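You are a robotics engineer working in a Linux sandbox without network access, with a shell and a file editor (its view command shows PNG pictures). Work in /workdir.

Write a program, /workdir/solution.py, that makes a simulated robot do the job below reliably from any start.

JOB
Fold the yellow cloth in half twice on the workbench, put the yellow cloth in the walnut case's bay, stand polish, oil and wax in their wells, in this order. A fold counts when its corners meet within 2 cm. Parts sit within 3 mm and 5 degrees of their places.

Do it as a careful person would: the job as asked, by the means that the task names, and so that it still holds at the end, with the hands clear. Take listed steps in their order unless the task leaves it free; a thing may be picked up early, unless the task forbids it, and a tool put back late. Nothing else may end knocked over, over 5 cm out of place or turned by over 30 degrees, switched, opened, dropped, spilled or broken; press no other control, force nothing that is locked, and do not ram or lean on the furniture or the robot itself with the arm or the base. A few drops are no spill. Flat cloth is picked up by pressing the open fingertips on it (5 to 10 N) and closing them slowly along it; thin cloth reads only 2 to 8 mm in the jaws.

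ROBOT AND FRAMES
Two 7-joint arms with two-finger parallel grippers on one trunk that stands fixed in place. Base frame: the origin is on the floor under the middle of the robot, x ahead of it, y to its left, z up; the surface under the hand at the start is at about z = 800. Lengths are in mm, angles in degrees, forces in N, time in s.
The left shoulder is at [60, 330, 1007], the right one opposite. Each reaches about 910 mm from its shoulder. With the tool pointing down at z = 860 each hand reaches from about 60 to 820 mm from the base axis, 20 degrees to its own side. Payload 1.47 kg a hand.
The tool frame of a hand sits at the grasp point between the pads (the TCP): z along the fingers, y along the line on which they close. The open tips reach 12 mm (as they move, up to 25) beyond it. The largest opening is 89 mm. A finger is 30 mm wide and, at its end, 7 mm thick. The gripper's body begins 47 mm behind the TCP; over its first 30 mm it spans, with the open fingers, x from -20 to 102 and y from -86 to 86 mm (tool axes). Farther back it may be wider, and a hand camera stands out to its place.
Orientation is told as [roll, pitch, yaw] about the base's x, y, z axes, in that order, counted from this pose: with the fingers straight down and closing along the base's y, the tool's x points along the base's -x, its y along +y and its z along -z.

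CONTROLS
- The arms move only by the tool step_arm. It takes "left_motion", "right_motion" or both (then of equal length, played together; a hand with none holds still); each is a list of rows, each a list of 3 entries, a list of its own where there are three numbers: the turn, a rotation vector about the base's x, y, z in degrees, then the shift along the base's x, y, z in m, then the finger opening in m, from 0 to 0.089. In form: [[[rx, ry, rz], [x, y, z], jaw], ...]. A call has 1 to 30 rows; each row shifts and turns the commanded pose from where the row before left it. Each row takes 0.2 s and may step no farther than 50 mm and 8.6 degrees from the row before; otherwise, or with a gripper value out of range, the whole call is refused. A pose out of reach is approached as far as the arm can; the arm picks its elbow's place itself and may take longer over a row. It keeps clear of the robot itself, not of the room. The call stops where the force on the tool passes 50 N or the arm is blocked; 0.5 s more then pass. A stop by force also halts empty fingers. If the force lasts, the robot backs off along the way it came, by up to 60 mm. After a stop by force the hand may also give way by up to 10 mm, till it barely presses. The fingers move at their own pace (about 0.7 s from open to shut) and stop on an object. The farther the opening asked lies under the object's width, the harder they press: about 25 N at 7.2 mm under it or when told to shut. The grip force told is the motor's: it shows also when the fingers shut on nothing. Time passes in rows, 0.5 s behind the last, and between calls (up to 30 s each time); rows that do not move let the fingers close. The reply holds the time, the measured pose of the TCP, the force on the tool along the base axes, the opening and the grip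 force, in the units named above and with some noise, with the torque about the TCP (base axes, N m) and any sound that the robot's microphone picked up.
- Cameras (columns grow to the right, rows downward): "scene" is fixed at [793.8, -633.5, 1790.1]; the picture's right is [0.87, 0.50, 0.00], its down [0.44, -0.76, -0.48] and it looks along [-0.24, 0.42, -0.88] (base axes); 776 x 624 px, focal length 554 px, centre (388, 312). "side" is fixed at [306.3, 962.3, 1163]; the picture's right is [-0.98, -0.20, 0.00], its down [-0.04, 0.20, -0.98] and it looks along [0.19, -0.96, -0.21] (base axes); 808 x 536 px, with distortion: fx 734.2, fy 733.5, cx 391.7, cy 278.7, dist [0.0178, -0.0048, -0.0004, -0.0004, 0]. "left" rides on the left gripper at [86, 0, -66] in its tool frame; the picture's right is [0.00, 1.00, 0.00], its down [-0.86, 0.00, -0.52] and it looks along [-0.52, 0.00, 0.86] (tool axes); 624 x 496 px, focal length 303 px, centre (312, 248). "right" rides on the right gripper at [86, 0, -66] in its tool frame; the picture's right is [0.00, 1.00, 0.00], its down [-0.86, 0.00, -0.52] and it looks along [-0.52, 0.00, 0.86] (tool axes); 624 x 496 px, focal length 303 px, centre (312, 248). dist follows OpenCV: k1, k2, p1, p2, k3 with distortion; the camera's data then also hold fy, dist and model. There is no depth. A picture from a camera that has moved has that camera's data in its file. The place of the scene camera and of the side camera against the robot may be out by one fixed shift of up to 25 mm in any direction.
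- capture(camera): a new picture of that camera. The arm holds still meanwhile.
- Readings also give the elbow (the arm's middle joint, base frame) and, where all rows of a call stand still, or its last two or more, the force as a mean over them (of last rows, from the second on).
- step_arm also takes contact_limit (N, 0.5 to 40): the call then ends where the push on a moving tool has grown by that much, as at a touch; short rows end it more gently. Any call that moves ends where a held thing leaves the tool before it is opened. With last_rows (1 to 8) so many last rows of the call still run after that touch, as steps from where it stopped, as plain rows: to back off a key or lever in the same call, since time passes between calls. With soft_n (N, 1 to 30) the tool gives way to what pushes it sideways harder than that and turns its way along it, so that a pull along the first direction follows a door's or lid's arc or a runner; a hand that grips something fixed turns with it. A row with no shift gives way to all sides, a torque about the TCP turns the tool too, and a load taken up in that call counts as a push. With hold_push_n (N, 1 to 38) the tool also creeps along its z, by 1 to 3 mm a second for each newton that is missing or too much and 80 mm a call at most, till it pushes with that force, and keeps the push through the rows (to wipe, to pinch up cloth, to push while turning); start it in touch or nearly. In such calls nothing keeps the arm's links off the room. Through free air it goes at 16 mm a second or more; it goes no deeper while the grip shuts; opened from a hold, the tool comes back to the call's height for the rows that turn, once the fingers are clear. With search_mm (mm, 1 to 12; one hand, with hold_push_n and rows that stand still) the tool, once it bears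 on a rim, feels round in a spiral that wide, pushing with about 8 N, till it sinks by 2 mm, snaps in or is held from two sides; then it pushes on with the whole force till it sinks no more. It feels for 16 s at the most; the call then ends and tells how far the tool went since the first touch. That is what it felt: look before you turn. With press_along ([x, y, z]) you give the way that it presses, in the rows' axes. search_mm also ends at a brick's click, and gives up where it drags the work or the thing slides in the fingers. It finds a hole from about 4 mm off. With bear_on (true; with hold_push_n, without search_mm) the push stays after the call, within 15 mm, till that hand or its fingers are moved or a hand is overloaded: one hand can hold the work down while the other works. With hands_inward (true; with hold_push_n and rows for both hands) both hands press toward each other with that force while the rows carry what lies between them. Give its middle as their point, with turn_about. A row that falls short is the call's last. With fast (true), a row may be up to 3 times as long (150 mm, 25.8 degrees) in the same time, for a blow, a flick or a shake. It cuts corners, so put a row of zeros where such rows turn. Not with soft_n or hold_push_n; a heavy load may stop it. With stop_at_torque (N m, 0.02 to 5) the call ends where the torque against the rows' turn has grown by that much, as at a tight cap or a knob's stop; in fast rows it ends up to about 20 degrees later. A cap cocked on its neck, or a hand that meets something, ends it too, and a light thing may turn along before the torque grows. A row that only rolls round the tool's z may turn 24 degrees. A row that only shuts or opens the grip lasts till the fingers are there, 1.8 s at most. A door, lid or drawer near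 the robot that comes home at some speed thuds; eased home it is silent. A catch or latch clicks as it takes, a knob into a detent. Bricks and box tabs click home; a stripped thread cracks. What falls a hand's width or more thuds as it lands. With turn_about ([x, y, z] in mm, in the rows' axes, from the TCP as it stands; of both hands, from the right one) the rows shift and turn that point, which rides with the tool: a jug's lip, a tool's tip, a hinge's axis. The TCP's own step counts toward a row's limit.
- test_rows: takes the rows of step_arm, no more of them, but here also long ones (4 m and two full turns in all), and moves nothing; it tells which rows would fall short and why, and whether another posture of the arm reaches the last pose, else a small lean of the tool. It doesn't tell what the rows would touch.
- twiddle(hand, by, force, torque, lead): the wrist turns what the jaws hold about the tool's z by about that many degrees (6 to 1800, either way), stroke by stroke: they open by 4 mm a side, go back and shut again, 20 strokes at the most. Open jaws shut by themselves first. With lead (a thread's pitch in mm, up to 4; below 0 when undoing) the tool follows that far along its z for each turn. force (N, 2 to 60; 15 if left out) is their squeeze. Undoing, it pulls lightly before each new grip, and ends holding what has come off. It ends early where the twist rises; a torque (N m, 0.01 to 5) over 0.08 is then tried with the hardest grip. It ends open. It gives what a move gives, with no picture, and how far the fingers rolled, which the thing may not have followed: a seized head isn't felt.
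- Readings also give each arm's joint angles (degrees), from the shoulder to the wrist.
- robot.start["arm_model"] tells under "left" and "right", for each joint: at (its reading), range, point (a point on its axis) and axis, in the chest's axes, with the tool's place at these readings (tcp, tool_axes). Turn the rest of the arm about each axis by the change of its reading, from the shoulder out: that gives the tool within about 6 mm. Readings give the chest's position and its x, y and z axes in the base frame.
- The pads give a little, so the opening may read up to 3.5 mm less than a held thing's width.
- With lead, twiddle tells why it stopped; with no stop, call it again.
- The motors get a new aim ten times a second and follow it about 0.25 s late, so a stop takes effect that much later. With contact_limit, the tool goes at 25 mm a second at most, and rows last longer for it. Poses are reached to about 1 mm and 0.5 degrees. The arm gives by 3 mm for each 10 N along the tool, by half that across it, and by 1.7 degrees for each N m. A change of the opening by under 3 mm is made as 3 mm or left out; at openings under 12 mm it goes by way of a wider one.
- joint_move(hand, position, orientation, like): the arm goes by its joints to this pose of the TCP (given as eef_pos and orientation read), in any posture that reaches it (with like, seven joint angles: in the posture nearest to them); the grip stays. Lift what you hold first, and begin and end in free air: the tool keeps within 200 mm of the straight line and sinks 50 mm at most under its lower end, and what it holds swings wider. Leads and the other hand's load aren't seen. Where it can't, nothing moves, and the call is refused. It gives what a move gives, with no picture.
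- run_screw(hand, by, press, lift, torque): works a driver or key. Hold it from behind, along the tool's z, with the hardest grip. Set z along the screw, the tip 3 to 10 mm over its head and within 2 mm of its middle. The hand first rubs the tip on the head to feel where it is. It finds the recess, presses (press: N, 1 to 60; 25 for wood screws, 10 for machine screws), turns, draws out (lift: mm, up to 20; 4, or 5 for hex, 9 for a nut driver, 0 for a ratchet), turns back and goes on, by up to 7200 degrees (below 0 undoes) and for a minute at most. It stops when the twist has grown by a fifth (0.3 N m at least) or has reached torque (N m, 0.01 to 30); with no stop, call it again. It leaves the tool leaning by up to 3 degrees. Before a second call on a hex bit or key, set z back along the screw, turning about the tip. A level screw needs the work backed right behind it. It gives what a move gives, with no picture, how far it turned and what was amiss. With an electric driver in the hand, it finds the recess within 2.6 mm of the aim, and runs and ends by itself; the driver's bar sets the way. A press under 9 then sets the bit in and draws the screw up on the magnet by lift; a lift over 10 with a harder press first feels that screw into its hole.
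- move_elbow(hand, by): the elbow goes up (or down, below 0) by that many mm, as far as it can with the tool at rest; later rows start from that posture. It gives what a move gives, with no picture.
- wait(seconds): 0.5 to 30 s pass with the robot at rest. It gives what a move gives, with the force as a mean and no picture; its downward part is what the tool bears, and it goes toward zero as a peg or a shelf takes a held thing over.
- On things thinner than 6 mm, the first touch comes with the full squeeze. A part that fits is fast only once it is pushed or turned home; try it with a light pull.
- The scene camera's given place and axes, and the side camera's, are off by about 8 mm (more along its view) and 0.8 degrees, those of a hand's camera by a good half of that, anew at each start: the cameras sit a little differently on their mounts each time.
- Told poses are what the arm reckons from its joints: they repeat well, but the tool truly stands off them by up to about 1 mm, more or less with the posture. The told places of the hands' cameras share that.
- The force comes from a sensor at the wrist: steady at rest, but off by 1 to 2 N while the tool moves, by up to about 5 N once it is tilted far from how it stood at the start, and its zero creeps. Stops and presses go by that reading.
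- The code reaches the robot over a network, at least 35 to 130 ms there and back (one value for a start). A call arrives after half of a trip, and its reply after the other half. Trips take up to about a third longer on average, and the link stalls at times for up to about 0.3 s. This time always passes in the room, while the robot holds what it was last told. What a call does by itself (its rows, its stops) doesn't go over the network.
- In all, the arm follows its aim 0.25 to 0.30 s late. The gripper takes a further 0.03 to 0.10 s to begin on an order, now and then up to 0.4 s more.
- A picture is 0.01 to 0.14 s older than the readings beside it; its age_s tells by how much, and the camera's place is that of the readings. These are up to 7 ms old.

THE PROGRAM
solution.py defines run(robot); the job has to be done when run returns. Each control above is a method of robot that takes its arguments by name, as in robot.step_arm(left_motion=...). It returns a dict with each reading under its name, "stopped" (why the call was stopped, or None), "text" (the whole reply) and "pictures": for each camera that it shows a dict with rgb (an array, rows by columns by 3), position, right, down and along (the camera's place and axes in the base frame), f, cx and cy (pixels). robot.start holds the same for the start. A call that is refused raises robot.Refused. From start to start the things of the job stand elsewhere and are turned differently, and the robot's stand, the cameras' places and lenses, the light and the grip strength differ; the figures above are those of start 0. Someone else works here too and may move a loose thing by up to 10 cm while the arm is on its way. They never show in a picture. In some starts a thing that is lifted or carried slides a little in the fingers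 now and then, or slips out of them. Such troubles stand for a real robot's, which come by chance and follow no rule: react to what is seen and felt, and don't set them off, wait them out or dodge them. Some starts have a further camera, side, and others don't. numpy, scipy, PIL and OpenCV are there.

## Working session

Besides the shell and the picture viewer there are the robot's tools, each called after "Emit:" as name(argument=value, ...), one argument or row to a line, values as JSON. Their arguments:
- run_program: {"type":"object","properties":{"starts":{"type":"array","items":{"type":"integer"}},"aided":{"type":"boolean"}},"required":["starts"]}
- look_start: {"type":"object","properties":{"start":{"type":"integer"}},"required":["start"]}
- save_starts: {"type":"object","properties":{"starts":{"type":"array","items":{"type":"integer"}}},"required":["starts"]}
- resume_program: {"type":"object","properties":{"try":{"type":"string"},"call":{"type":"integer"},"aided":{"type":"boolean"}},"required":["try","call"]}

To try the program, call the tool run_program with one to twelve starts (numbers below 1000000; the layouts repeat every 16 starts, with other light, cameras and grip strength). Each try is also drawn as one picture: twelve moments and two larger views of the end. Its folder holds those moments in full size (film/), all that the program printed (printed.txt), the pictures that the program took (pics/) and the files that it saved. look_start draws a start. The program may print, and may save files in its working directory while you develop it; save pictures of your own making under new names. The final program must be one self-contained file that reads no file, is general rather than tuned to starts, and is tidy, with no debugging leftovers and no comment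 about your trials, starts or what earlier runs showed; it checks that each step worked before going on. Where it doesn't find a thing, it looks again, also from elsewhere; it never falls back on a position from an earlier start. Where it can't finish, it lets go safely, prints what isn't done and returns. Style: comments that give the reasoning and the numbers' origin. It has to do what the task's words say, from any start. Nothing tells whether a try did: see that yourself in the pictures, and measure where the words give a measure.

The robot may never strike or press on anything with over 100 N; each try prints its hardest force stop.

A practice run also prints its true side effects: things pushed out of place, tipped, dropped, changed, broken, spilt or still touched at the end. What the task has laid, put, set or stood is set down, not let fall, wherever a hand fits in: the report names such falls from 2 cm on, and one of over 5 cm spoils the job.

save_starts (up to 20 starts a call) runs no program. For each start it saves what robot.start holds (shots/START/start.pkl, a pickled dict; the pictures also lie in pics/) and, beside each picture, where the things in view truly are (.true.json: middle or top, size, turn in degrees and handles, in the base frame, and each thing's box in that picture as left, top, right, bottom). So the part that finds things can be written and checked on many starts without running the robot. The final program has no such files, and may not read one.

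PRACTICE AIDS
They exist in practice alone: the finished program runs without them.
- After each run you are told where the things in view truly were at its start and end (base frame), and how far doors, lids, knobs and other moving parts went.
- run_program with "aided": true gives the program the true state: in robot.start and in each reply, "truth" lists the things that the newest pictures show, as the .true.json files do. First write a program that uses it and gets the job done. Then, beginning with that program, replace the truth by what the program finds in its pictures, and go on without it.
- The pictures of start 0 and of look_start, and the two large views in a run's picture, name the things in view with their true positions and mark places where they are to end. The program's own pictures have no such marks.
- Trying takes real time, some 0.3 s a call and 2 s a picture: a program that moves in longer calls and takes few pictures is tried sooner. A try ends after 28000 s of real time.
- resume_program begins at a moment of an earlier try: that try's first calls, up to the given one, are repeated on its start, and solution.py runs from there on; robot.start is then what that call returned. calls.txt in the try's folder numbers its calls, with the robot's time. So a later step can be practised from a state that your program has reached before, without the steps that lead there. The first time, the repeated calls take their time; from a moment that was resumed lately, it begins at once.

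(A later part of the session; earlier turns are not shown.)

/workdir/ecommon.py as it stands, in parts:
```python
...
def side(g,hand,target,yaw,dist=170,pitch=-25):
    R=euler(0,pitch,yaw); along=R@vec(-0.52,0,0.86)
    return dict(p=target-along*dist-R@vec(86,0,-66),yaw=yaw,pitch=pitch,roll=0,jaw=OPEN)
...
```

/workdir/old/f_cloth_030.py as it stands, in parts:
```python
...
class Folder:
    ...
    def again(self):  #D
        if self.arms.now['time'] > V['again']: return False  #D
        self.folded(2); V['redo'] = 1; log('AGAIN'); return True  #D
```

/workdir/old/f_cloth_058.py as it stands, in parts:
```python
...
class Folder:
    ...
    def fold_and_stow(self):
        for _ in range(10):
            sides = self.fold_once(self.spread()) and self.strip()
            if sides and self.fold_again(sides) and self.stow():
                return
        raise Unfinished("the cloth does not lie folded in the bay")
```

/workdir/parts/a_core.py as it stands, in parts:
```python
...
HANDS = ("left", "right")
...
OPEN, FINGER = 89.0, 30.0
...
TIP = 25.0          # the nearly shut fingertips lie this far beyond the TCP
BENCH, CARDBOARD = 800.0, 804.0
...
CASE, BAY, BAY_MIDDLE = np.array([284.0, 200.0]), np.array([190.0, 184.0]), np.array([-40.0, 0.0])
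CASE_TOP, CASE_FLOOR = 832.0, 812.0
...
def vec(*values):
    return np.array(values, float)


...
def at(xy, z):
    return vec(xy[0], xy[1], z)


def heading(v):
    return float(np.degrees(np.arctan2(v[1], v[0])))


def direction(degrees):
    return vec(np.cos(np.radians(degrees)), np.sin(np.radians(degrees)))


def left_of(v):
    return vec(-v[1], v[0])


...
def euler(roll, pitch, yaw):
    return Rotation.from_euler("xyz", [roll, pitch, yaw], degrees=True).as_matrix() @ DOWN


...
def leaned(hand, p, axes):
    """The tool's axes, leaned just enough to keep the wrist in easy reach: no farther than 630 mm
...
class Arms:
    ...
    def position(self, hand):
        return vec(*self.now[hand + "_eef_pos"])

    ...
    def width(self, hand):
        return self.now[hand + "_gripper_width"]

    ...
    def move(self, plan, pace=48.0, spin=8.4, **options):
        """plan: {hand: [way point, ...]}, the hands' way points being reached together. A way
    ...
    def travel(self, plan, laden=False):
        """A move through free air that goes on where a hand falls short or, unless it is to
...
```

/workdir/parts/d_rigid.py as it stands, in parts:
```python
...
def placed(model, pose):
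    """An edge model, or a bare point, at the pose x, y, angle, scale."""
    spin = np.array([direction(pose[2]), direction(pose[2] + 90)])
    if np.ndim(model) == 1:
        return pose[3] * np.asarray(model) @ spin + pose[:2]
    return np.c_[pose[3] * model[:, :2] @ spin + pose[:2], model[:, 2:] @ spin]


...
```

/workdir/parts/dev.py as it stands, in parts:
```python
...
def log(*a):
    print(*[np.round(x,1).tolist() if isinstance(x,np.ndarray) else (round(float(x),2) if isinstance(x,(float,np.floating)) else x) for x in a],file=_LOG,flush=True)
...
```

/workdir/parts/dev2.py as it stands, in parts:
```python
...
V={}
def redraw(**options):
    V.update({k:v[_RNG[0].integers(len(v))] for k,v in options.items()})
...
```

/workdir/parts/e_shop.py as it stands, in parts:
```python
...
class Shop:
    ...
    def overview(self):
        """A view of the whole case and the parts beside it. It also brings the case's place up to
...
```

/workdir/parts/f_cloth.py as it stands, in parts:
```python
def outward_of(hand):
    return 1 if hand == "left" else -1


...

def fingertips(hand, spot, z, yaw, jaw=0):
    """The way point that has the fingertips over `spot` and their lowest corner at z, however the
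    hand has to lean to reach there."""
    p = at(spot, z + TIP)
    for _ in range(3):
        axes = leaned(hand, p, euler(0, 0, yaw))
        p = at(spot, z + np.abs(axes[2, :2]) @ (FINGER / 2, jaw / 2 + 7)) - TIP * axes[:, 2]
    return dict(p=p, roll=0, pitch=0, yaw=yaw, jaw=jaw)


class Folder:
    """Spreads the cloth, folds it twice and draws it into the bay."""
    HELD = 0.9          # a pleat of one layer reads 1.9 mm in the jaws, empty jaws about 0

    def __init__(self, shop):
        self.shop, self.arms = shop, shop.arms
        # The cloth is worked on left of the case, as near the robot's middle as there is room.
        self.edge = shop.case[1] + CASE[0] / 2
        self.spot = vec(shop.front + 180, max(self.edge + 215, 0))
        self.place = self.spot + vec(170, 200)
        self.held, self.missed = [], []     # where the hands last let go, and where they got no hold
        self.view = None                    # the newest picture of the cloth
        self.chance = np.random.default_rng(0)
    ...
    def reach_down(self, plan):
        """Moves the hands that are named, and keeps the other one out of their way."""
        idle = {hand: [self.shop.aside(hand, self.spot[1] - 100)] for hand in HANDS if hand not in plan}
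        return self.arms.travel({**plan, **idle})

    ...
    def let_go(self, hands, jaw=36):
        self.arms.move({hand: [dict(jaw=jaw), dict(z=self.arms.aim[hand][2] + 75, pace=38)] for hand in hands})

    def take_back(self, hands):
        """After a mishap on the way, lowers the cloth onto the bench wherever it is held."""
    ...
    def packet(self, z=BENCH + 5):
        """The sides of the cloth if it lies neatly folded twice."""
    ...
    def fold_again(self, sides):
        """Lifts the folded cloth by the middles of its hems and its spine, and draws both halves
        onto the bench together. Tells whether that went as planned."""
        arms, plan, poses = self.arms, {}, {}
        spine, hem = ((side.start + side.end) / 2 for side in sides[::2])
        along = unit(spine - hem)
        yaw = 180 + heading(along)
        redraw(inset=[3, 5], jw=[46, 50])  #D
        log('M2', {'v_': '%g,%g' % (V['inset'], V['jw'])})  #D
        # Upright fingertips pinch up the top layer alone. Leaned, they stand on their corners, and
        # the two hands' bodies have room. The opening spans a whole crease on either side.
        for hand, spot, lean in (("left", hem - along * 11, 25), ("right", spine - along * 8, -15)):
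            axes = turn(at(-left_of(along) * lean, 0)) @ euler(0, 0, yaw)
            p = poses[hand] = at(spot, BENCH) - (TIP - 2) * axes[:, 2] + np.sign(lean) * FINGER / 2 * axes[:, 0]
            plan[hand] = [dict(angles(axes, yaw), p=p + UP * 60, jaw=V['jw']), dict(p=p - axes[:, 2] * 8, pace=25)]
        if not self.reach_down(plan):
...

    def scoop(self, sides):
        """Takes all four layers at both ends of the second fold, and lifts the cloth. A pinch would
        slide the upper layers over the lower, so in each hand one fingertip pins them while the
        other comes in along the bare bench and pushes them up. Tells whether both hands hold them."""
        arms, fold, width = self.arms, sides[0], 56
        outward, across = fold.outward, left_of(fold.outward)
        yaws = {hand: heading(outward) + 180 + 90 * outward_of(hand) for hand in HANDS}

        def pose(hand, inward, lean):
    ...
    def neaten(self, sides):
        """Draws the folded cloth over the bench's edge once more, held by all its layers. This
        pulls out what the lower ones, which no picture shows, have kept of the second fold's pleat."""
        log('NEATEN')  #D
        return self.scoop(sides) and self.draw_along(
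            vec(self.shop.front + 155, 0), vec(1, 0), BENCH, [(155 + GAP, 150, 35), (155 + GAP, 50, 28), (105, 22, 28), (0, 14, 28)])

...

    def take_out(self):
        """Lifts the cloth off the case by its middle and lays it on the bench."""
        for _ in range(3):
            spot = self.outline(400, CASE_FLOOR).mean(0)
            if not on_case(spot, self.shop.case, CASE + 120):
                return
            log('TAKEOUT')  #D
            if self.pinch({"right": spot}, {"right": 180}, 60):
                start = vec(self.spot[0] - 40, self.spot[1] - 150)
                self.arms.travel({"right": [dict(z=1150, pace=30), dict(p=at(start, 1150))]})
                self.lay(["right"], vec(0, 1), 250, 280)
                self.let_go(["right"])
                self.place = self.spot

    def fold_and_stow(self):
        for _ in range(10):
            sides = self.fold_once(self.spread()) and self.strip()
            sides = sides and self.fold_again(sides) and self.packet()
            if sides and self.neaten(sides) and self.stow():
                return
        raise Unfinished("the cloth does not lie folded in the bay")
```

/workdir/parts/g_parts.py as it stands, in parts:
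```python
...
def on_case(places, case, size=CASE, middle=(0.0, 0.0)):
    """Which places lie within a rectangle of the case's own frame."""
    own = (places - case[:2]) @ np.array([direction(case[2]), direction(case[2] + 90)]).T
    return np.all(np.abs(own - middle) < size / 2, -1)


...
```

```bash
cd /workdir && cat parts/a_core.py && cat x10.py xcommon.py x3.py mk.sh rs.py q.sh
```

```text
import itertools
import re
from collections import namedtuple

import cv2
import numpy as np
from scipy.ndimage import gaussian_filter1d, minimum_filter1d
from scipy.optimize import least_squares
from scipy.spatial.transform import Rotation

HANDS = ("left", "right")
SHOULDER = {"left": np.array([60.0, 330.0, 1007.0]), "right": np.array([60.0, -330.0, 1007.0])}
DOWN = np.diag([-1.0, 1.0, -1.0])   # tool axes at roll = pitch = yaw = 0
UP = np.array([0.0, 0.0, 1.0])
CAMERA = np.array([86.0, 0.0, -66.0])
OPEN, FINGER = 89.0, 30.0
ABREAST = 61.0      # back to back, the hands work this far on either side of their middle
TIP = 25.0          # the nearly shut fingertips lie this far beyond the TCP
BENCH, CARDBOARD = 800.0, 804.0
REST = BENCH + TIP  # the TCP's height when the fingertips touch the bench
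CLOTH = 289.0
GAP = 30.0          # the hanging cloth, some 30 mm thick, is lowered this far in front of the bench
# The case's own frame: first along its length toward the wells, then away from the robot.
CASE, BAY, BAY_MIDDLE = np.array([284.0, 200.0]), np.array([190.0, 184.0]), np.array([-40.0, 0.0])
CASE_TOP, CASE_FLOOR = 832.0, 812.0
# Heights count from a part's foot: `shoulder` is where its colour shows from above, `grip` where the
# TCP takes it so that the fingertips end above the case and the gripper's body above the other parts.
Part = namedtuple("Part", "name width height cap shoulder grip well seat colour")
PARTS = (Part("polish", 35.0, 100.0, 19.3, 74.0, 62.0, 37.4, (99.3, 67.7), (-0.2, 0.37, 1.0)),
         Part("oil", 27.0, 85.0, 19.3, 60.0, 64.0, 29.4, (99.3, 9.7), (-1.0, -0.55, -0.35)),
         Part("wax", 48.0, 37.0, 47.3, 37.0, 45.0, 50.5, (99.3, -60.3), (-0.2, -0.14, -0.45)))


def vec(*values):
    return np.array(values, float)


def unit(v):
    return v / max(np.linalg.norm(v), 1e-9)


def at(xy, z):
    return vec(xy[0], xy[1], z)


def heading(v):
    return float(np.degrees(np.arctan2(v[1], v[0])))


def direction(degrees):
    return vec(np.cos(np.radians(degrees)), np.sin(np.radians(degrees)))


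def left_of(v):
    return vec(-v[1], v[0])


def wrap(degrees, period=360.0):
    return (degrees + period / 2) % period - period / 2


def euler(roll, pitch, yaw):
    return Rotation.from_euler("xyz", [roll, pitch, yaw], degrees=True).as_matrix() @ DOWN


def angles(axes, yaw):
    """Roll, pitch and yaw of the tool's axes, the yaw being counted near the given one."""
    roll, pitch, turned = Rotation.from_matrix(axes @ DOWN).as_euler("xyz", degrees=True)
    return dict(roll=roll, pitch=pitch, yaw=yaw + wrap(turned - yaw))


def turn(rotvec):
    return Rotation.from_rotvec(rotvec, degrees=True).as_matrix()


def turn_between(a, b):
    return Rotation.from_matrix(b @ a.T).as_rotvec(degrees=True)


def stretch(hand, p, axes):
    """Distance from the shoulder to the wrist. By the arm model the wrist lies 247 mm behind
    the TCP and 76 mm beside the tool's axis, and at most 649 mm from the shoulder."""
    back = p - 247 * axes[:, 2] - SHOULDER[hand]
    along = back @ axes[:, 2]
    return np.hypot(along, np.linalg.norm(back - along * axes[:, 2]) - 76)


def leaned(hand, p, axes):
    """The tool's axes, leaned just enough to keep the wrist in easy reach: no farther than 630 mm
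    from the shoulder, and no nearer than 165, as the elbow is fully bent at about 150."""
    out = unit((p - SHOULDER[hand])[:2])
    wanted = np.clip(stretch(hand, p, axes), 165, 630)
    sense = np.sign(stretch(hand, p, axes) - wanted)
    hinge = vec(out[1], -out[0], 0) * sense
    low, high = 0.0, 70.0
    for _ in range(10 if sense else 0):
        middle = (low + high) / 2
        if sense * (stretch(hand, p, turn(hinge * middle) @ axes) - wanted) > 0:
            low = middle
        else:
            high = middle
    return turn(hinge * high) @ axes


def azimuth(hand, p):
    return heading(np.asarray(p)[:2] - SHOULDER[hand][:2])


class Arms:
    """Moves the two hands through way points and keeps the newest readings.

    A hand's aim is the array x, y, z, roll, pitch, yaw, jaw. The yaw is not wrapped: the last
    joint's stop lies where the yaw equals the hand's azimuth from its shoulder, so yaws are kept
    between that and a full turn more, and a move never winds through the stop."""
    FIELDS = {"roll": 3, "pitch": 4, "yaw": 5, "jaw": 6}

    def __init__(self, robot):
        self.robot, self.now = robot, robot.start
        self.aim, self.sent, self.left_over = {}, {}, {}
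        for hand in HANDS:
            p, (roll, pitch, yaw) = self.position(hand), self.now[hand + "_orientation"]
            joint = self.now[hand + "_joint angles"][6] * (1 if hand == "left" else -1)
            guess = azimuth(hand, p) + 180 + joint
            jaw = 0.0 if self.width(hand) < 12 else min(OPEN, self.width(hand))
            self.aim[hand] = vec(*p, roll, pitch, guess + wrap(yaw - guess), jaw)
            self.sent[hand] = (p, self.axes(hand))

    def position(self, hand):
        return vec(*self.now[hand + "_eef_pos"])

    def axes(self, hand):
        return euler(*self.now[hand + "_orientation"])

    def force(self, hand):
        return vec(*self.now[hand + "_force"])

    def width(self, hand):
        return self.now[hand + "_gripper_width"]

    def way(self, hand, points):
        aims = [self.aim[hand].copy()]
        for point in points:
            aim = aims[-1].copy()
            if "p" in point:
                aim[:3] = point["p"]
            if "z" in point:
                aim[2] = point["z"]
            for name, index in self.FIELDS.items():
                aim[index] = point.get(name, aim[index])
            aims.append(aim)
        return aims

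    @staticmethod
    def pose(hand, aim):
        return aim[:3].copy(), leaned(hand, aim[:3], euler(*aim[3:6]))

    def leg(self, hand, start, a, b, count):
        """Poses and openings of `count` even rows from aim a to aim b; the hand is at `start`."""
        first = self.pose(hand, a)
        shift, twist = start[0] - first[0], turn_between(first[1], start[1])
        steps = []
        for t in np.arange(1, count + 1) / count:
            aim = a + (b - a) * t
            p, axes = self.pose(hand, aim)
            steps.append((p + shift * (1 - t), turn(twist * (1 - t)) @ axes, aim))
        return steps

    @staticmethod
    def rows(start, steps):
        rows, (p, axes) = [], start
        for q, new, aim in steps:
            rows.append([turn_between(axes, new).tolist(), ((q - p) / 1000).tolist(),
                         float(np.clip(aim[6], 0, OPEN)) / 1000])
            p, axes = q, new
        return rows

    def move(self, plan, pace=48.0, spin=8.4, **options):
        """plan: {hand: [way point, ...]}, the hands' way points being reached together. A way
        point names what changes (p, z, roll, pitch, yaw, jaw) and may set its own pace (mm a row)
        or least number of rows. Returns why the move stopped, or None. `left_over` then holds the
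        way points that were not reached."""
        legs = max(len(points) for points in plan.values())
        plan = {hand: list(points) + [{}] * (legs - len(points)) for hand, points in plan.items()}
        aims = {hand: self.way(hand, points) for hand, points in plan.items()}
        steps, ends = {hand: [] for hand in plan}, []
        for k in range(legs):
            count = max(points[k].get("rows", 1) for points in plan.values())
            longest = min(points[k].get("pace", pace) for points in plan.values())
            starts = {hand: steps[hand][-1][:2] if k else self.sent[hand] for hand in plan}
            while True:
                new = {hand: self.leg(hand, starts[hand], aims[hand][k], aims[hand][k + 1], count)
                       for hand in plan}
                excess = max(max(np.linalg.norm(row[0]) / spin, 1000 * np.linalg.norm(row[1]) / longest)
                             for hand in plan for row in self.rows(starts[hand], new[hand]))
                if excess <= 1.0001:
                    break
                count = max(count + 1, int(count * excess))
            for hand in plan:
                steps[hand] += new[hand]
            ends.append(count + (ends[-1] if ends else 0))
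        rows = {hand: self.rows(self.sent[hand], steps[hand]) for hand in plan}
        stopped, done = None, ends[-1]
        for first in range(0, ends[-1], 30):
            self.now = self.robot.step_arm(
                **{hand + "_motion": rows[hand][first:first + 30] for hand in plan}, **options)
            stopped = self.now["stopped"]
            if stopped:
                row = re.search(r"row (\d+)", stopped)
                done = min(first + int(row.group(1)), ends[-1]) if row else first + 1
                break
        reached = int(np.searchsorted(ends, done))
        self.left_over = {hand: [dict(point, p=aim[:3], **{name: aim[i] for name, i in self.FIELDS.items()})
                                 for point, aim in zip(plan[hand][reached:], aims[hand][reached + 1:])]
                          for hand in plan}
        for hand in plan:
            *self.sent[hand], self.aim[hand] = steps[hand][done - 1]
            # After a stop, or short of a pose, the robot counts on from where the tool is. Under
            # load the tool stands off its order by up to 0.3 mm for each newton.
            slack = 2.0 + 0.5 * np.linalg.norm(self.force(hand))
            astray = np.linalg.norm(self.position(hand) - self.sent[hand][0]) > slack
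            askew = np.linalg.norm(turn_between(self.axes(hand), self.sent[hand][1])) > slack * 0.6
            if "hold_push_n" in options and not stopped:
                self.aim[hand][2] = self.sent[hand][0][2] = self.position(hand)[2] - 0.6 * options["hold_push_n"]
            elif stopped or astray or askew:
                self.recount(hand)
        return stopped

    def recount(self, hand):
        self.sent[hand] = (self.position(hand), self.axes(hand))
        self.aim[hand][:3] = self.position(hand)

    def raise_elbows(self):
        """An elbow creeps out sideways as its hand circles near the shoulder, and would sink onto
        things on the bench. Upright it stands about 290 mm above the shoulder."""
        for hand in HANDS:
            elbow = vec(*self.now[hand + "_elbow"]) - SHOULDER[hand]
            if elbow[2] < 215 and abs(elbow[:2] @ direction(azimuth(hand, self.position(hand)) + 90)) > 140:
                log('ELBOW', hand, elbow)  #D
                self.now = self.robot.move_elbow(hand=hand, by=float(min(290 - elbow[2], 150)))
                log('ELBOW now', vec(*self.now[hand + "_elbow"]) - SHOULDER[hand])  #D

    def travel(self, plan, laden=False):
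        """A move through free air that goes on where a hand falls short or, unless it is to
        arrive `laden`, loses its load. Tells whether the hands arrived."""
        self.raise_elbows()
        goals = {hand: self.pose(hand, self.way(hand, points)[-1]) for hand, points in plan.items()}
        for _ in range(4):
            stopped = self.move(plan)
            if stopped and (laden or "left the tool" not in stopped):
                return False
            if not stopped and all(np.linalg.norm(self.position(hand) - p) < 3.5
                                   and np.linalg.norm(turn_between(self.axes(hand), axes)) < 2.5
                                   for hand, (p, axes) in goals.items()):
                return True
            plan = self.left_over
        return False

    def yaw_for(self, hand, p, yaw, period=180.0, prefer=None):
        """Of the yaws that equal `yaw` up to `period`, the one nearest to `prefer` (the present
        one if not given) among those at least 20 degrees off the last joint's stop."""
        middle = azimuth(hand, p) + 180
        prefer = self.aim[hand][5] if prefer is None else prefer
        options = middle + wrap(yaw - middle, period) + period * np.arange(-360 // period, 360 // period + 1)
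        return float(min(options, key=lambda y: (max(abs(y - middle), 160), abs(y - prefer))))


class View:
    """A picture with its camera; maps between pixels and points of the base frame."""

    def __init__(self, picture, correction=None):
        self.picture, self.rgb = picture, np.ascontiguousarray(picture["rgb"])
        self.origin = np.array(picture["position"], float)
        self.axes = np.array([picture[k] for k in ("right", "down", "along")], float).T
        self.matrix = np.array([[picture["f"], 0, picture["cx"]],
                                [0, picture.get("fy", picture["f"]), picture["cy"]], [0, 0, 1]], float)
        self.dist = np.array(picture.get("dist", np.zeros(5)), float)
        if correction is not None:
            self.origin = self.origin + self.axes @ correction[:3]
            self.axes = self.axes @ turn(correction[3:6])

    def pixels(self, points):
        local = (np.asarray(points, float) - self.origin) @ self.axes
        depth = np.maximum(local[..., 2], 1e-3)
        x, y = local[..., 0] / depth, local[..., 1] / depth
        k1, k2, p1, p2, k3 = self.dist
        r2 = np.minimum(x * x + y * y, 4.0)
        gain = 1 + r2 * (k1 + r2 * (k2 + r2 * k3))
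        x, y = (x * gain + 2 * p1 * x * y + p2 * (r2 + 2 * x * x),
                y * gain + p1 * (r2 + 2 * y * y) + 2 * p2 * x * y)
        return np.stack([x, y], -1) * np.diag(self.matrix)[:2] + self.matrix[:2, 2]

    def rays(self, pixels):
        flat = cv2.undistortPoints(np.asarray(pixels, float).reshape(-1, 1, 2), self.matrix, self.dist)
        return np.c_[flat[:, 0], np.ones(len(flat))] @ self.axes.T

    def hidden(self):
        """The pixels that a hand's own open fingers and body cover: what is dark and joined to
        the picture's lower rim, and the lowest rows."""
        rows = len(self.rgb)
        dark = (cv2.GaussianBlur(self.rgb, (0, 0), 1.5).max(2) < 0.42 * np.percentile(self.rgb.max(2), 80))
        dark[:rows // 2] = False
        dark[int(0.88 * rows):] = True
        _, labels = cv2.connectedComponents(dark.astype(np.uint8))
        return cv2.dilate((labels == labels[-1, 0]).astype(np.uint8), np.ones((5, 5))) > 0

    def clear(self):
        """1 where the picture shows the room, away from its rim and the hand; else 0."""
        return cv2.erode((~self.hidden()).astype(np.float32), np.ones((7, 7)), borderValue=0)

    def on_plane(self, pixels, z):
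        rays = self.rays(pixels)
        return self.origin[:2] + rays[:, :2] * ((z - self.origin[2]) / rays[:, 2])[:, None]


class Grid:
    """A map of a level rectangle, seen from above with x up and y to the left."""

    def __init__(self, centre, half, step=1.0):
        half = np.broadcast_to(half, 2)
        self.top, self.step = np.asarray(centre, float)[:2] + half, step
        self.shape = tuple((2 * half / step).astype(int) + 1)

    def places(self, cells):
        """Base x, y of (column, row) cells."""
        return self.top - np.asarray(cells, float)[..., ::-1] * self.step

    def cells(self, places):
        return ((self.top - np.asarray(places, float)[..., :2]) / self.step)[..., ::-1]

    def all_places(self):
        return self.places(np.stack(np.meshgrid(np.arange(self.shape[1]), np.arange(self.shape[0])), -1))

    def draw(self, view, z, image=None):
        """The view's picture, or an image of its size, as it falls on the plane at height z."""
        places = self.all_places()
        pixels = view.pixels(np.dstack([places, np.full(self.shape, z)])).astype(np.float32)
        return cv2.remap(view.rgb if image is None else image, pixels[..., 0], pixels[..., 1], cv2.INTER_LINEAR)

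def note(robot,tag,cam='scene'):
    peek(robot,cam,tag); C=robot.corners(); log('NOTE',tag,'G%d'%np.linalg.norm(C[:,None]-C,axis=2).max(),(C-C.mean(0)*[1,1,0]-[0,0,800]).round().astype(int).tolist())
def m2(robot,shop,f):
    arms=f.arms
    f.place=vec(S[2]+100,20)
    sides=f.sides(400); tell('seen1',sides)
    O,C=((s.start+s.end)/2 for s in sides[::2]); u=unit(O-C); yaw=180+heading(u)
    plan={}; P={}
    for hand,lean,spot in (('left',V['lc'],C-u*V['out']),('right',-V['lo'],O-u*V['ri'])):
        axes=turn(at(-left_of(u)*lean,0))@euler(0,0,yaw)
        p=P[hand]=at(spot,800)-23*axes[:,2]+15*axes[:,0]*np.sign(lean)
        plan[hand]=[dict(angles(axes,yaw),p=p+UP*60,jaw=V['jw']),dict(p=p-axes[:,2]*8,pace=25)]
    f.reach_down(plan)
    arms.move({h:[dict(rows=7)] for h in HANDS},hold_push_n=5)
    z0=arms.position('left')[2]
    arms.move({'left':[dict(z=z0+5,rows=2)]})
    arms.sent['left']=(arms.position('left'),arms.axes('left')); arms.aim['left'][:3]=arms.position('left')
    arms.move({'left':[dict(p=at(P['left'],z0+V['h']),rows=2),dict(p=at(P['left'][:2]+u*(V['out']+V['inset']),z0+V['h']),pace=4)]})
    arms.move({h:[dict(rows=5)] for h in HANDS},hold_push_n=V['push'])
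    arms.move({h:[dict(jaw=V['jl'] if h=='left' else V.get('jr',0),rows=2)] for h in HANDS},hold_push_n=V['push'])
    arms.move({h:[dict(z=880,pace=15)] for h in HANDS})
    bay=placed(BAY_MIDDLE,shop.case); y=bay[1]
    f.swing(vec(shop.front-GAP,np.clip(y,-90,120)),985)
    plan={}
    for h in HANDS:
        a=arms.aim[h]; ax=euler(*a[3:6]); tip=a[:2]+TIP*ax[:2,2]; pts=[dict(rows=2)]
        for s,H,th in ((0,60,0),(90,max(24,V['H']+5),V['th']*0.7),(V['run'],V['H'],V['th'])):
            n=turn(vec(0,th,0))@ax
            pts.append(dict(angles(n,a[5]),p=at(tip+vec(s,0),BENCH+H)-TIP*n[:,2],pace=28))
        plan[h]=pts
    arms.travel(plan)
    f.let_go(HANDS)
    f.place=vec(shop.front+130,np.clip(y,-90,120)); s=f.packet(); note(robot,'packet','right'); return s

def tips_at(hand,spot,z,yaw):
    p=at(spot,z+TIP)
    for _ in range(3):
        p=at(spot,z)-TIP*leaned(hand,p,euler(0,0,yaw))[:,2]
    return p
def stow2(robot,shop,f,sides):
    arms=f.arms; far=sides[0]; out=far.outward; width=V['W']; mid=(far.start+far.end)/2; half=V.get('half',61)
    plan={}; yaws={h:heading(out)+180+90*outward_of(h) for h in HANDS}
    for h in HANDS:
        axes=turn(at(left_of(out)*V['l0'],0))@euler(0,0,yaws[h])
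        p=mid+left_of(out)*half*outward_of(h)-out*(width/2-8)-23*axes[:2,2]
        plan[h]=[dict(angles(axes,yaws[h]),p=at(p,890),jaw=width),dict(z=834,pace=28)]
    log('down',f.reach_down(plan))
    arms.move({h:[dict(rows=9)] for h in HANDS},hold_push_n=V['sp'])
    plan={}
    for h in HANDS:
        p0=arms.aim[h][:3].copy(); pts=[]
        for k in range(width//8+2):
            lean=min(V['l0']+V['dl']*k,8); axes=turn(at(left_of(out)*lean,0))@euler(0,0,yaws[h])
            pts.append(dict(angles(axes,yaws[h]),p=p0-at(out*(min(4*(k+1),width/2-1.5)-23*np.radians(lean-V['l0'])),0),jaw=max(width-8*k,0)))
        plan[h]=pts
    arms.move(plan,hold_push_n=V['sp'])
    arms.move({h:[dict(z=850,pace=12)] for h in HANDS}); note(robot,'scooped','left')
    case=shop.case; fwd=direction(case[2]+90); bay=placed(BAY_MIDDLE,case)
    def pt(h,s,z,**kw):
        yaw=heading(fwd)+180+90*outward_of(h)
        return dict(p=tips_at(h,bay+fwd*s+left_of(fwd)*(half*outward_of(h)),z,yaw),roll=0,pitch=0,yaw=yaw,**kw)
    L=V['L']
    log('carry',arms.travel({h:[dict(p=arms.aim[h][:3]+at(-out*40,L-10),pace=25),pt(h,-135,BENCH+L+35,pace=35)] for h in HANDS})); note(robot,'hang2','left')
    arms.travel({h:[pt(h,-125,BENCH+L,pace=20),pt(h,-60,BENCH+L-25,pace=20)] for h in HANDS})
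    G=V['G']
    arms.travel({h:[pt(h,0,BENCH+52,pace=20),pt(h,G,CASE_FLOOR+22,pace=12)] for h in HANDS}); note(robot,'goal','left')
    arms.move({h:[pt(h,G,CASE_FLOOR+7,pace=5)] for h in HANDS},contact_limit=6)
    arms.move({h:[dict(p=arms.aim[h][:3]+at(fwd*16,2),jaw=36,rows=4),dict(z=900,pace=25)] for h in HANDS})
    f.place=bay; f.packet(CASE_FLOOR+6); note(robot,'bay','right')
def run(robot):
    robot,shop,f=resume(robot,*S); log(V)
    s=m2(robot,shop,f)
    if V.get('L'): stow2(robot,shop,f,s or f.sides(320))
def resume(robot,mount,case,front):
    robot=SPY[0]=Spy(robot); _RNG[0]=np.random.default_rng()
    shop=Shop(robot); shop.mounts['right']=vec(*mount); shop.case=vec(*case); shop.front=front
    return robot,shop,Folder(shop)
S137=([0.8, 1.3, 1.0, 0.2, -0.1, -0.3],[657.9, -361.6, -91.7, 1.0],302.0)
def peek(robot,cam,tag):
    r=robot.capture(camera=cam); cv2.imwrite('P%02d_%s.png'%(robot.n,tag),r['pictures'][cam]['rgb'][:,:,::-1])

def run(robot):
    robot=SPY[0]=Spy(robot)
    variants(robot,until=[520],again=[400])
    shop=Shop(robot); shop.survey(); f=Folder(shop)
    try:
        f.fold_and_stow()
        Stower(shop).stand_all(); log('DONE')
    except Exception as e:
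        import traceback; log('unfinished',traceback.format_exc())
#!/bin/bash
# mk.sh experiment.py ["extra code"]
( cat parts/a_core.py parts/dev.py parts/dev2.py parts/c_see.py parts/d_rigid.py parts/e_shop.py parts/f_cloth.py parts/g_*.py 2>/dev/null; echo "$2"; cat $1 ) > solution.py; python3 -m pyflakes solution.py 2>/dev/null | grep -v imported; python3 -c "import ast;ast.parse(open('solution.py').read())"
import sys,re,glob,subprocess
# rs.py RUN START exp.py "V overrides"
L=open(glob.glob(f'runs/{sys.argv[1]}_start{sys.argv[2]}')[0]+'/log.txt').read()
m=re.search(r'survey \d (\[.*?\]) (\[.*?\]) ([\d.]+)',L)
extra=open('xcommon.py').read()+'\nS=(%s,%s,%s)\nV.update(until=9999,again=0,W=48,out=8,H=10,lean=4,push=14,trials=0,shut=0,short=0,at=8,press=6)\nV.update(%s)\n'%(*m.groups(),sys.argv[4] if len(sys.argv)>4 else '')
subprocess.run(['./mk.sh',sys.argv[3],extra])
for n in "$@"; do R=$(ls -d runs/${n}_*); head -1 $R/log.txt | sed "s/.*press.: 6,//; s/'//g"; grep -B1 -E "^NOTE|seen2" $R/log.txt | grep -E "^NOTE|seen2" | cut -c1-120;  grep -E "^#(8|9|11) " $R/log.txt | sed 's/l\[[^]]*\] \[[^]]*\]//; s/r\[[^]]*\] \[[^]]*\]//' ; done; date
```

```bash
cd /workdir && cat parts/e_shop.py parts/dev.py parts/dev2.py; for d in runs/058_* runs/059_*; do echo -n "$(( ${d##*start} % 16 )) "; grep -m1 -oE "survey [0-9] \[[^]]*\] \[[^]]*\] [0-9.]+" $d/log.txt | sed 's/survey . \[[^]]*\]//'; done | sort -n | uniq -w2
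```

```text
class Unfinished(Exception):
    """A step could not be done; the message tells which."""


def eye(hand, target, distance, yaw=180.0):
    """The way point from which a hand's camera looks at `target` from as nearly straight above
    as the arm reaches. The part of its picture that the fingers leave free is centred 17 degrees
    off the tool's axis."""
    out = unit((target - SHOULDER[hand])[:2])
    for tilt in range(0, 61, 3):
        axes = turn(vec(out[1], -out[0], 0) * tilt) @ euler(0, 17, yaw)
        p = target - axes @ (CAMERA + distance * vec(-np.sin(np.radians(17)), 0, np.cos(np.radians(17))))
        if stretch(hand, p, axes) < 625:
            break
    return dict(angles(axes, yaw), p=p, jaw=OPEN)


class Shop:
    """The arms, the hand cameras, and what they have found out about the bench and the case."""

    def __init__(self, robot):
        self.robot, self.arms = robot, Arms(robot)
        self.mounts = {hand: np.zeros(6) for hand in HANDS}
        self.case = self.front = None

    def view(self, hand):
        return View(self.robot.capture(camera=hand)["pictures"][hand], self.mounts[hand])

    def aside(self, hand, y):
        """A way point that keeps a hand out of the other one's way while that works at y."""
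        y = max(y + 330, 200) if hand == "left" else np.clip(y - 450, -450, -200)
        return dict(p=vec(330, y, 1080), roll=0, pitch=0, yaw=self.arms.yaw_for(hand, (330, y), 0, 1))

    def look(self, hand, target, distance, yaw=180.0):
        other = HANDS[hand == "left"]
        plan = {hand: [eye(hand, target, distance, yaw)], other: [self.aside(other, target[1])]}
        self.arms.travel(plan)
        return self.view(hand)

    def overview(self):
        """A view of the whole case and the parts beside it. It also brings the case's place up to
        date: the case is loose, and may creep or be moved."""
        for distance in (350, 440, 440):
            view = self.look("right", at(placed((70, 0), self.case), CASE_TOP), distance)
            # A filled case shows fewer edges, and a wide search may slip by one wall's thickness.
            fit = max(refit_case(view, self.case), fit_case(view, self.case, 120, self.case[2] + np.arange(-24, 25, 2)),
                      key=lambda fit: fit.share)
            log('  case', fit.share, fit.pose)  #D
            moved = np.linalg.norm(fit.pose[:2] - self.case[:2])
            if fit.share > 0.55:
                self.case = vec(*fit.pose[:3], 1)
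                if moved < 30:
                    break
        return view

    def survey(self):
        """Finds the case, calibrates the right camera on it, and finds the bench's front edge."""
        # The right hand first comes in toward the trunk, clear of the machines on the bench.
        x, y, z = self.arms.position("right")
        self.arms.travel({"right": [dict(p=vec(min(x, 330), y, max(z, 1080)))]})
        # Until it is calibrated, the camera may see the case up to 4 % too large or too small.
        scales = (0.96, 1.0, 1.04)
        for y in (-220, -380, 0, 200):
            view = self.look("right", vec(560, y, CASE_TOP), 430)
            fit = fit_case(view, (600, y), 230, np.arange(-120, -59, 3), scales)
            if fit.share > 0.5:
                break
        else:
            raise Unfinished("the walnut case was not found")
        # Other yaws tell the mount's offsets from the case's place, other heights its tilt, and
        # other standpoints its roll.
        views, fits, pose = [view], [fit], fit.pose
        for spot, distance, yaw in (((-30, -50), 300, 90), ((-30, 50), 300, 270), ((60, 0), 260, 180)):
            view = self.look("right", at(placed(spot, pose), CASE_TOP), distance, yaw)
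            fit = fit_case(view, pose, 110, pose[2] + np.arange(-6, 7, 2), scales)
            if fit.share > 0.7 and np.linalg.norm(fit.pose[:2] - pose[:2]) < 20:
                views.append(view)
                fits.append(fit)
        self.mounts["right"], self.case = calibrate(views, fits)
        self.front = front_edge(View(views[0].picture, self.mounts["right"]))
        log('survey', len(views), self.mounts['right'], self.case, self.front, [round(f.share, 2) for f in fits])  #D

import time as _time
_LOG=open('log.txt','w')
def log(*a):
    print(*[np.round(x,1).tolist() if isinstance(x,np.ndarray) else (round(float(x),2) if isinstance(x,(float,np.floating)) else x) for x in a],file=_LOG,flush=True)
class Spy:
    def __init__(s,r):
        s.r=r; s.start=r.start; s.Refused=r.Refused; s.T={}; s.n=0; s.note(r.start)
    def note(s,r):
        for x in r.get('truth',[]) or []: s.T[x['name']]=x
    def corners(s): return np.array(s.T['yellow cloth']['own_corners'])
    def __getattr__(s,name):
        f=getattr(s.r,name)
        def call(**kw):
            t=_time.time(); l=f(**kw); s.n+=1; s.note(l)
            if name=='capture':
                c=[x for x in l.get('truth',[]) or [] if x['name']=='yellow cloth']
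                log('#%d cap'%s.n,kw['camera'],*([np.array(c[0]['own_corners']).astype(int).tolist(),c[0]['lies_open'],c[0]['top_z']] if c else []))
            elif 'time' in l:
                hs=[h for h in HANDS if h+'_motion' in kw or kw.get('hand')==h] or HANDS
                extra=[x[:150] for x in l['text'].split('\n') if not x.startswith(('stops so far',' stops so far','left','right','time','chest','stopped'))]
                log('#%d t=%.1f(%.0fs)'%(s.n,l['time'],_time.time()-t),*['%s%s %s F%s w%.1f g%.0f|'%(h[0],l[h+'_eef_pos'],[int(round(v)) for v in l[h+'_orientation']],l[h+'_force'],l[h+'_gripper_width'],l[h+'_grasp_force']) for h in hs],(l['stopped'] or '')[:90],*extra)
            return l
        return call
_SHOTS=[0]; SPY=[None]
def shot(view,found,z=803):
    G=Grid(rectangle(found)[0],215); im=G.draw(view,z)[:,:,::-1].copy()
    try:
        C=SPY[0].corners()
        for i,q in enumerate(C): cv2.putText(im,str(i),tuple(G.cells(q).astype(int)+[3,-3]),0,0.6,(255,0,0),2); cv2.circle(im,tuple(G.cells(q).astype(int)),2,(255,0,0),-1)
        log('  dist',*['%d%d:%d'%(i,j,np.linalg.norm(C[i]-C[j])) for i in range(4) for j in range(i) if np.linalg.norm(C[i]-C[j])<110])
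    except KeyError: pass
    cv2.putText(im,'#%d'%SPY[0].n,(5,425),0,0.7,(255,255,255),2)
    cv2.imwrite('L%02d.png'%_SHOTS[0],im); _SHOTS[0]+=1
def variants(robot,**options):
    import zlib
    rng=np.random.default_rng(zlib.crc32(robot.start['pictures']['scene']['rgb'].tobytes()))
    _RNG[0]=rng; V.update({k:v[rng.integers(len(v))] for k,v in options.items()}); log("V",V)
V={}

def redraw(**options):
    V.update({k:v[_RNG[0].integers(len(v))] for k,v in options.items()})
_RNG=[None]
def tell(tag,sides):
    if sides:
        k=max(range(4),key=lambda k:sides[k].outward[0]); sides=sides[k:]+sides[:k]
        log(tag,[int(span(s)) for s in sides],[int(s.wobble) for s in sides],[int(s.blunt[0]) for s in sides],int(heading(sides[0].outward)))
2 4  [616.8, -75.9, -88.6, 1.0] 252.0
5  [622.3, -350.4, -90.7, 1.0] 252.0
6  [614.1, -223.3, -90.1, 1.0] 254.0
7  [616.6, -309.8, -91.0, 1.0] 252.0
8  [563.8, -281.9, -91.4, 1.0] 200.0
9  [656.8, -361.5, -91.6, 1.0] 302.0
10  [571.6, -279.5, -90.8, 1.0] 204.0
11  [625.5, -216.9, -91.7, 1.0] 252.0
12  [570.2, -357.3, -90.8, 1.0] 202.0
13  [612.0, -206.6, -93.4, 1.0] 250.0
14  [600.2, -232.2, -92.7, 1.0] 250.0
15  [555.9, -251.4, -92.2, 1.0] 198.0
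```

```bash
cd /workdir && python3 an9.py 059 2>&1 | cut -c1-200 | head -40
```

```text
196 
   t156 S1 [285 144 292 144] [3 0 1 1] [2 0 4 4] 0 g(3,-3)(4,2) 
      M2 5,50 U2.8 26|2.8 26 S2 [139 153 152 140] [2 3 0 3] [8 4 6 2] -2 G16 top23 REJEC 
        NEATEN S4.5 26|3.1 26 DT S2 [138 155 159 131] [5 12 0 2] [5 7 20 3] 1 G32 top24 REJEC 
        CARRY S3.1 26|10.9 26 DT STOWED S2 [146 153 163 132] [1 17 2 5] [1 7 22 6] 5 G39 top41 REJEC TAKEO 
   t368 S1 [292 147 294 142] [2 1 2 0] [8 0 5 4] 0 g(-1,-1)(0,0) 
      M2 5,50 U2.0 27|2.8 27 S2 [144 189 144 139] [4 16 24 20] [1 12 21 0] -1 G102 top28 REJEC
197 
   t322 S1 [290 140 295 148] [3 1 2 1] [0 1 5 6] 0 g(-2,-3)(-3,6) 
      M2 5,50 U2.3 27|2.7 28 S2 [142 148 161 144] [3 1 0 1] [6 5 4 15] -4 G22 top28 REJEC 
        NEATEN S6.5 23|4.6 18 DT S2 [144 149 163 141] [2 3 1 8] [1 9 3 19] -2 G22 top28 REJEC 
        CARRY
198 
   t247 S1 [290 142 296 147] [2 0 2 1] [1 1 3 6] 0 g(0,-3)(1,5) 
      M2 5,46 U2.7 22|3.4 9 S2 [139 146 149 143] [2 1 1 0] [1 6 6 2] -1 G74 top27 
        NEATEN S3.4 23|4.9 2 DT S2 [143 142 147 145] [1 6 1 0] [0 8 3 2] -1 G23 top22 
        CARRY S4.9 3|5.3 14 DT STOWED S2 [145 139 148 134] [2 3 1 1] [0 5 7 3] 0 G17 top35 TAKEO 
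   t563 S1 [292 143 298 142] [4 0 2 0] [1 0 6 5] -1 g(4,-7)(-2,13) 
      M2 3,50 U3.0 7|2.7 22 S2 [130 155 151 143] [2 1 0 2] [1 6 4 7] -5 G72 top21 REJEC 
        NEATEN S3.4 22|4.9 23 DT S2 [134 146 154 141] [2 2 0 0] [3 1 5 3] 3 G26 top19 
        CARRY S6.5 11|5.7 14 DT STOWED S2 [138 146 156 140] [4 2 1 2] [5 1 6 3] 2 G26 top31 REJEC TAKEO
199 
   t138 S1 [294 143 290 145] [1 0 1 0] [10 1 1 5] -1 g(2,-3)(-2,5) 
      M2 3,50 U2.9 27|0.4 27 TAKEB 
   t327 S1 [290 143 295 144] [1 2 2 1] [1 11 4 4] 0 g(-1,-9)(2,7) 
      M2 3,50 U9.6 26|2.9 28 S2 [141 173 160 142] [3 26 27 3] [4 6 34 1] 1 G60 top28 REJEC
200 
   t157 S1 [288 144 297 145] [2 0 3 0] [1 1 8 6] 0 g(1,-2)(3,14) 
      M2 3,50 U2.4 5|2.4 28 S2 [146 177 148 156] [2 36 29 31] [6 5 34 14] 0 G71 top26 REJEC 
   t423 S1 [286 142 298 147] [4 1 2 1] [1 1 5 6] 0 g(2,-4)(-1,3) 
      M2 5,50 U2.4 28|1.9 27 S2 [140 152 141 147] [4 3 2 6] [9 8 3 2] -1 G28 top29 
        NEATEN S3.1 27|2.9 8 DT S2 [135 138 177 151] [5 6 2 22] [4 2 5 29] -1 G32 top26 REJEC 
        CARRY
201 
   t181 S1 [290 143 295 145] [2 0 3 2] [0 0 4 8] 0 g(1,0)(-6,9) 
      M2 5,50 U2.8 28|1.7 27 S2 [133 151 151 138] [5 1 1 1] [1 6 2 10] -12 G17 top25 REJEC 
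        NEATEN S4.5 27|2.8 27 DT S2 [140 147 156 135] [4 2 0 3] [4 7 3 10] 0 G17 top32 REJEC 
        CARRY S9.5 25|2.8 28 DT STOWED S2 [142 142 167 142] [7 2 19 23] [13 3 12 24] 9 G34 top43 REJEC TAKEO 
   t532 S1 [289 147 292 137] [2 1 1 0] [6 1 5 8] -1 g(11,-5)(-4,7) 
      M2 3,46 U2.8 5|3.6 6 S2 [143 150 145 147] [1 1 2 2] [3 7 5 8] -1 G15 top19 
```

```bash
cd /workdir && cp parts/f_cloth.py old/f_cloth_059.py && python3 - <<'E'
import re
s=open('parts/f_cloth.py').read()
a=s.index('def fingertips'); b=s.index('class Folder')
s=s[:a]+'''def fingertips(hand, spot, z, yaw, jaw=0, pitch=0):
    """The way point that has the fingertips over `spot` and their lowest corner at z, however the
    hand has to lean to reach there."""
    p = at(spot, z + TIP)
    for _ in range(3):
        axes = leaned(hand, p, euler(0, pitch, yaw))
        p = at(spot, z + np.abs(axes[2, :2]) @ (FINGER / 2, jaw / 2 + 7)) - TIP * axes[:, 2]
    return dict(p=p, roll=0, pitch=pitch, yaw=yaw, jaw=jaw)


'''+s[b:]
s=s.replace('''    HELD = 0.9          # a pleat of one layer reads 1.9 mm in the jaws, empty jaws about 0
''','''    HELD = 0.9          # a pleat of one layer reads 1.9 mm in the jaws, empty jaws about 0
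    LEAN = {"left": 25, "right": -15}   # so leaned, both hands have room on a fold 145 mm long
''')
a=s.index('    def scoop('); b=s.index('    def take_out')
s=s[:a]+'''    def take_lip(self, sides):
        """The second fold keeps the shape of the jaws and stands up as a lip. Takes it by its ends,
        with the fingertips clear of the flat layers, and lifts the cloth. Tells whether it is held."""
        arms, fold = self.arms, sides[0]
        across, yaw = left_of(fold.outward), heading(fold.outward) + 90
        spots = {"left": fold.end - across * V['li'], "right": fold.start + across * V['rj']}
        if not self.reach_down({hand: [dict(fingertips(hand, spot - fold.outward * V['back'], BENCH + h, yaw, V['lw'], self.LEAN[hand]), pace=pace)
                                       for h, pace in ((60, 48), (V['hov'], 15))] for hand, spot in spots.items()}):
            return False
        arms.move({hand: [dict(jaw=0, rows=2)] for hand in HANDS})
        arms.move({hand: [dict(p=arms.aim[hand][:3] + at(-fold.outward * 5, 30), pace=12)] for hand in HANDS})
        log('LIP', [(arms.width(h), int(arms.now[h + '_grasp_force'])) for h in HANDS])  #D
        if min(map(arms.width, HANDS)) < self.HELD:
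            arms.move({hand: [dict(p=arms.aim[hand][:3] + at(fold.outward * 10, -24), pace=12)] for hand in HANDS})
            self.let_go(HANDS)
            return False
        arms.move({hand: [dict(p=arms.aim[hand][:3] + at(-fold.outward * 50, 115), pace=25)] for hand in HANDS})
        return True

    def draw_in(self):
        """Draws the hanging cloth over the case's near wall, which combs its layers back, and lets
        go in the bay. Tells whether that went as planned."""
        arms, case = self.arms, self.shop.case
        forward = direction(case[2] + 90)
        # 130 mm of the cloth trail the fingertips. The goal lies a little to the left, as the bay
        # may be at the left hand's limit.
        goal = placed(BAY_MIDDLE + vec(-10, V['goal']), case)
        left, right = (arms.position(hand) + TIP * arms.axes(hand)[:, 2] for hand in HANDS)
        half = left_of(forward) * np.linalg.norm(left - right) / 2
        arrived = arms.travel({hand: [
            dict(fingertips(hand, goal - forward * s + half * outward_of(hand), CASE_FLOOR + h, heading(forward) + 90, 0, self.LEAN[hand]), pace=pace)
            for s, h, pace in ((185, 155, 35), (175, 122, 20), (110, 92, 20), (40, 38, 20), (0, V['end'], 12))] for hand in HANDS}, laden=True)
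        log('DRAWN', arrived, [(arms.width(h), int(arms.now[h + '_grasp_force'])) for h in HANDS])  #D
        self.place = goal - forward * 55
        if not arrived and max(arms.position(hand)[2] for hand in HANDS) > CASE_TOP + TIP + 20:
            self.take_back(HANDS)
            self.let_go(HANDS)
            return False
        self.let_go(HANDS)
        return True

    def stow(self):
        """Puts the folded cloth in the bay. Tells whether it lies there, still folded; if not, it
        is taken out again."""
        self.shop.overview()
        sides = self.packet()
        log('CARRY')  #D
        if sides and self.take_lip(sides) and self.draw_in():
            self.shop.overview()
            log('STOWED')  #D
            sides = self.packet(CASE_FLOOR + 6)
            if sides and on_case(np.array([side.start for side in sides]), self.shop.case, BAY + 6, BAY_MIDDLE).all():
                if self.arms.now['time'] > V['again']: return True  #D
            self.take_out()
        return False

'''+s[b:]
s=s.replace('''            sides = sides and self.fold_again(sides) and self.packet()
            if sides and self.neaten(sides) and self.stow():
''','''            if sides and self.fold_again(sides) and self.stow():
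''')
s=s.replace("redraw(inset=[3, 5], jw=[46, 50])  #D","redraw(inset=[3, 5], jw=[43, 46])  #D")
open('parts/f_cloth.py','w').write(s)
s=open('parts/dev.py').read()
s=s.replace("V={}\n","V=dict(li=16,rj=18,back=10,lw=40,hov=4,goal=50,end=8)\n")
open('parts/dev.py','w').write(s)
E
cat m2.py; for n in 202 203 204 205 206 207; do echo $n; python3 an9.py 059 | awk -v n=$n '$1==n{f=1;next} /^[0-9]/{f=0} f' | grep -E "S1|M2" | cut -c1-130; done
```

```text
f=Folder(shop)
def S(c,a,b):
    s=four_sides(rect(c,a,b)); k=max(range(4),key=lambda k:s[k].outward[0]); return s[k:]+s[:k]
for case,front in (((659,-363,-92,1),304),((560,-315,-92,1),200),((616,-75,-88,1),252)):
    shop.case=vec(*case); shop.front=front
    print(f.fold_again(S((front+130,20),144,289)), f.neaten(S((front+130,0),144,144)))
    f.packet=lambda z=0:S((front+130,0),144,144); shop.overview=lambda:0; f.take_out=lambda:0; V['again']=0
    print(f.stow())
f.pinch({'left':vec(700,400)},{'left':200},40); f.smooth({'left':(vec(600,300),vec(1,0))})
202
   t133 S1 [286 143 291 144] [4 0 3 1] [0 2 3 7] -1 g(3,-1)(2,1) 
      M2 3,50 U2.8 28|4.4 7 S2 [138 150 159 143] [1 0 0 1] [3 3 8 4] 0 G22 top16 REJEC 
   t424 S1 [294 145 292 143] [1 0 2 1] [7 1 0 6] -1 g(-1,-7)(-2,2) 
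      M2 5,50 U2.8 27|2.3 27 S2 [137 147 150 147] [2 0 1 1] [2 1 7 8] -1 G19 top19 
        CARRY S10.3 25|3.9 27 DT STOWED S2 [143 140 147 124] [1 0 1 6] [9 1 6 3] -1 G21 top43 REJEC TAKEO
203
   t150 S1 [294 143 294 145] [1 0 1 1] [1 11 2 3] 1 g(0,-4)(-2,6) 
      M2 3,46 U3.7 4|3.9 7 S2 [143 148 146 146] [0 0 0 0] [1 4 1 1] 0 G15 top16 
        CARRY S10.3 25|4.8 27 DT STOWED S2 [144 159 157 103] [2 7 15 35] [3 2 25 0] -1 G36 top39 REJEC TAKEO
204
   t534 S1 [290 144 293 143] [3 0 1 1] [1 0 4 5] 0 g(2,-6)(0,2) 
      M2 3,50 U2.0 27|1.7 28 S2 [140 152 159 142] [9 1 1 3] [11 16 3 15] -7 G16 top27 REJEC 
205
   t155 S1 [288 143 297 142] [4 1 1 0] [1 2 4 7] -1 g(3,-4)(1,5) 
      M2 3,50 U3.4 3|2.7 28 S2 [137 151 156 138] [2 1 1 1] [7 5 3 6] 0 G17 top27 REJEC 
   t433 S1 [282 144 307 143] [3 1 3 1] [2 0 8 8] 0 g(6,-15)(1,11) REJEC
206
   t242 S1 [289 144 299 145] [1 0 1 2] [1 2 10 3] 0 g(-13,-22)(7,10) REJEC 
   t548 S1 [293 143 294 144] [1 2 1 1] [7 12 4 7] -2 g(-13,-14)(2,2) 
      M2 5,46 U3.6 2|2.9 20 S2 [139 148 148 145] [0 0 0 1] [0 3 5 6] 0 G22 top19 
        CARRY S11.7 19|3.9 21 DT STOWED S2 [142 148 146 133] [3 2 1 5] [2 3 6 11] -5 G48 top41 REJEC TAKEO
207
   t214 S1 [290 145 295 145] [2 0 2 1] [0 1 7 5] 0 g(1,0)(-2,1) 
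      M2 5,50 U4.1 5|3.0 28 S2 [141 149 150 149] [2 0 1 2] [4 4 4 4] 0 G14 top18 
   t523 S1 [291 145 295 143] [3 1 2 3] [0 0 5 6] 0 g(-1,-3)(1,1) 
      M2 3,46 U1.9 28|1.5 28 S2 [213 176 240 168] [20 27 19 24] [9 60 0 59] -40 G167 top32 REJEC
```

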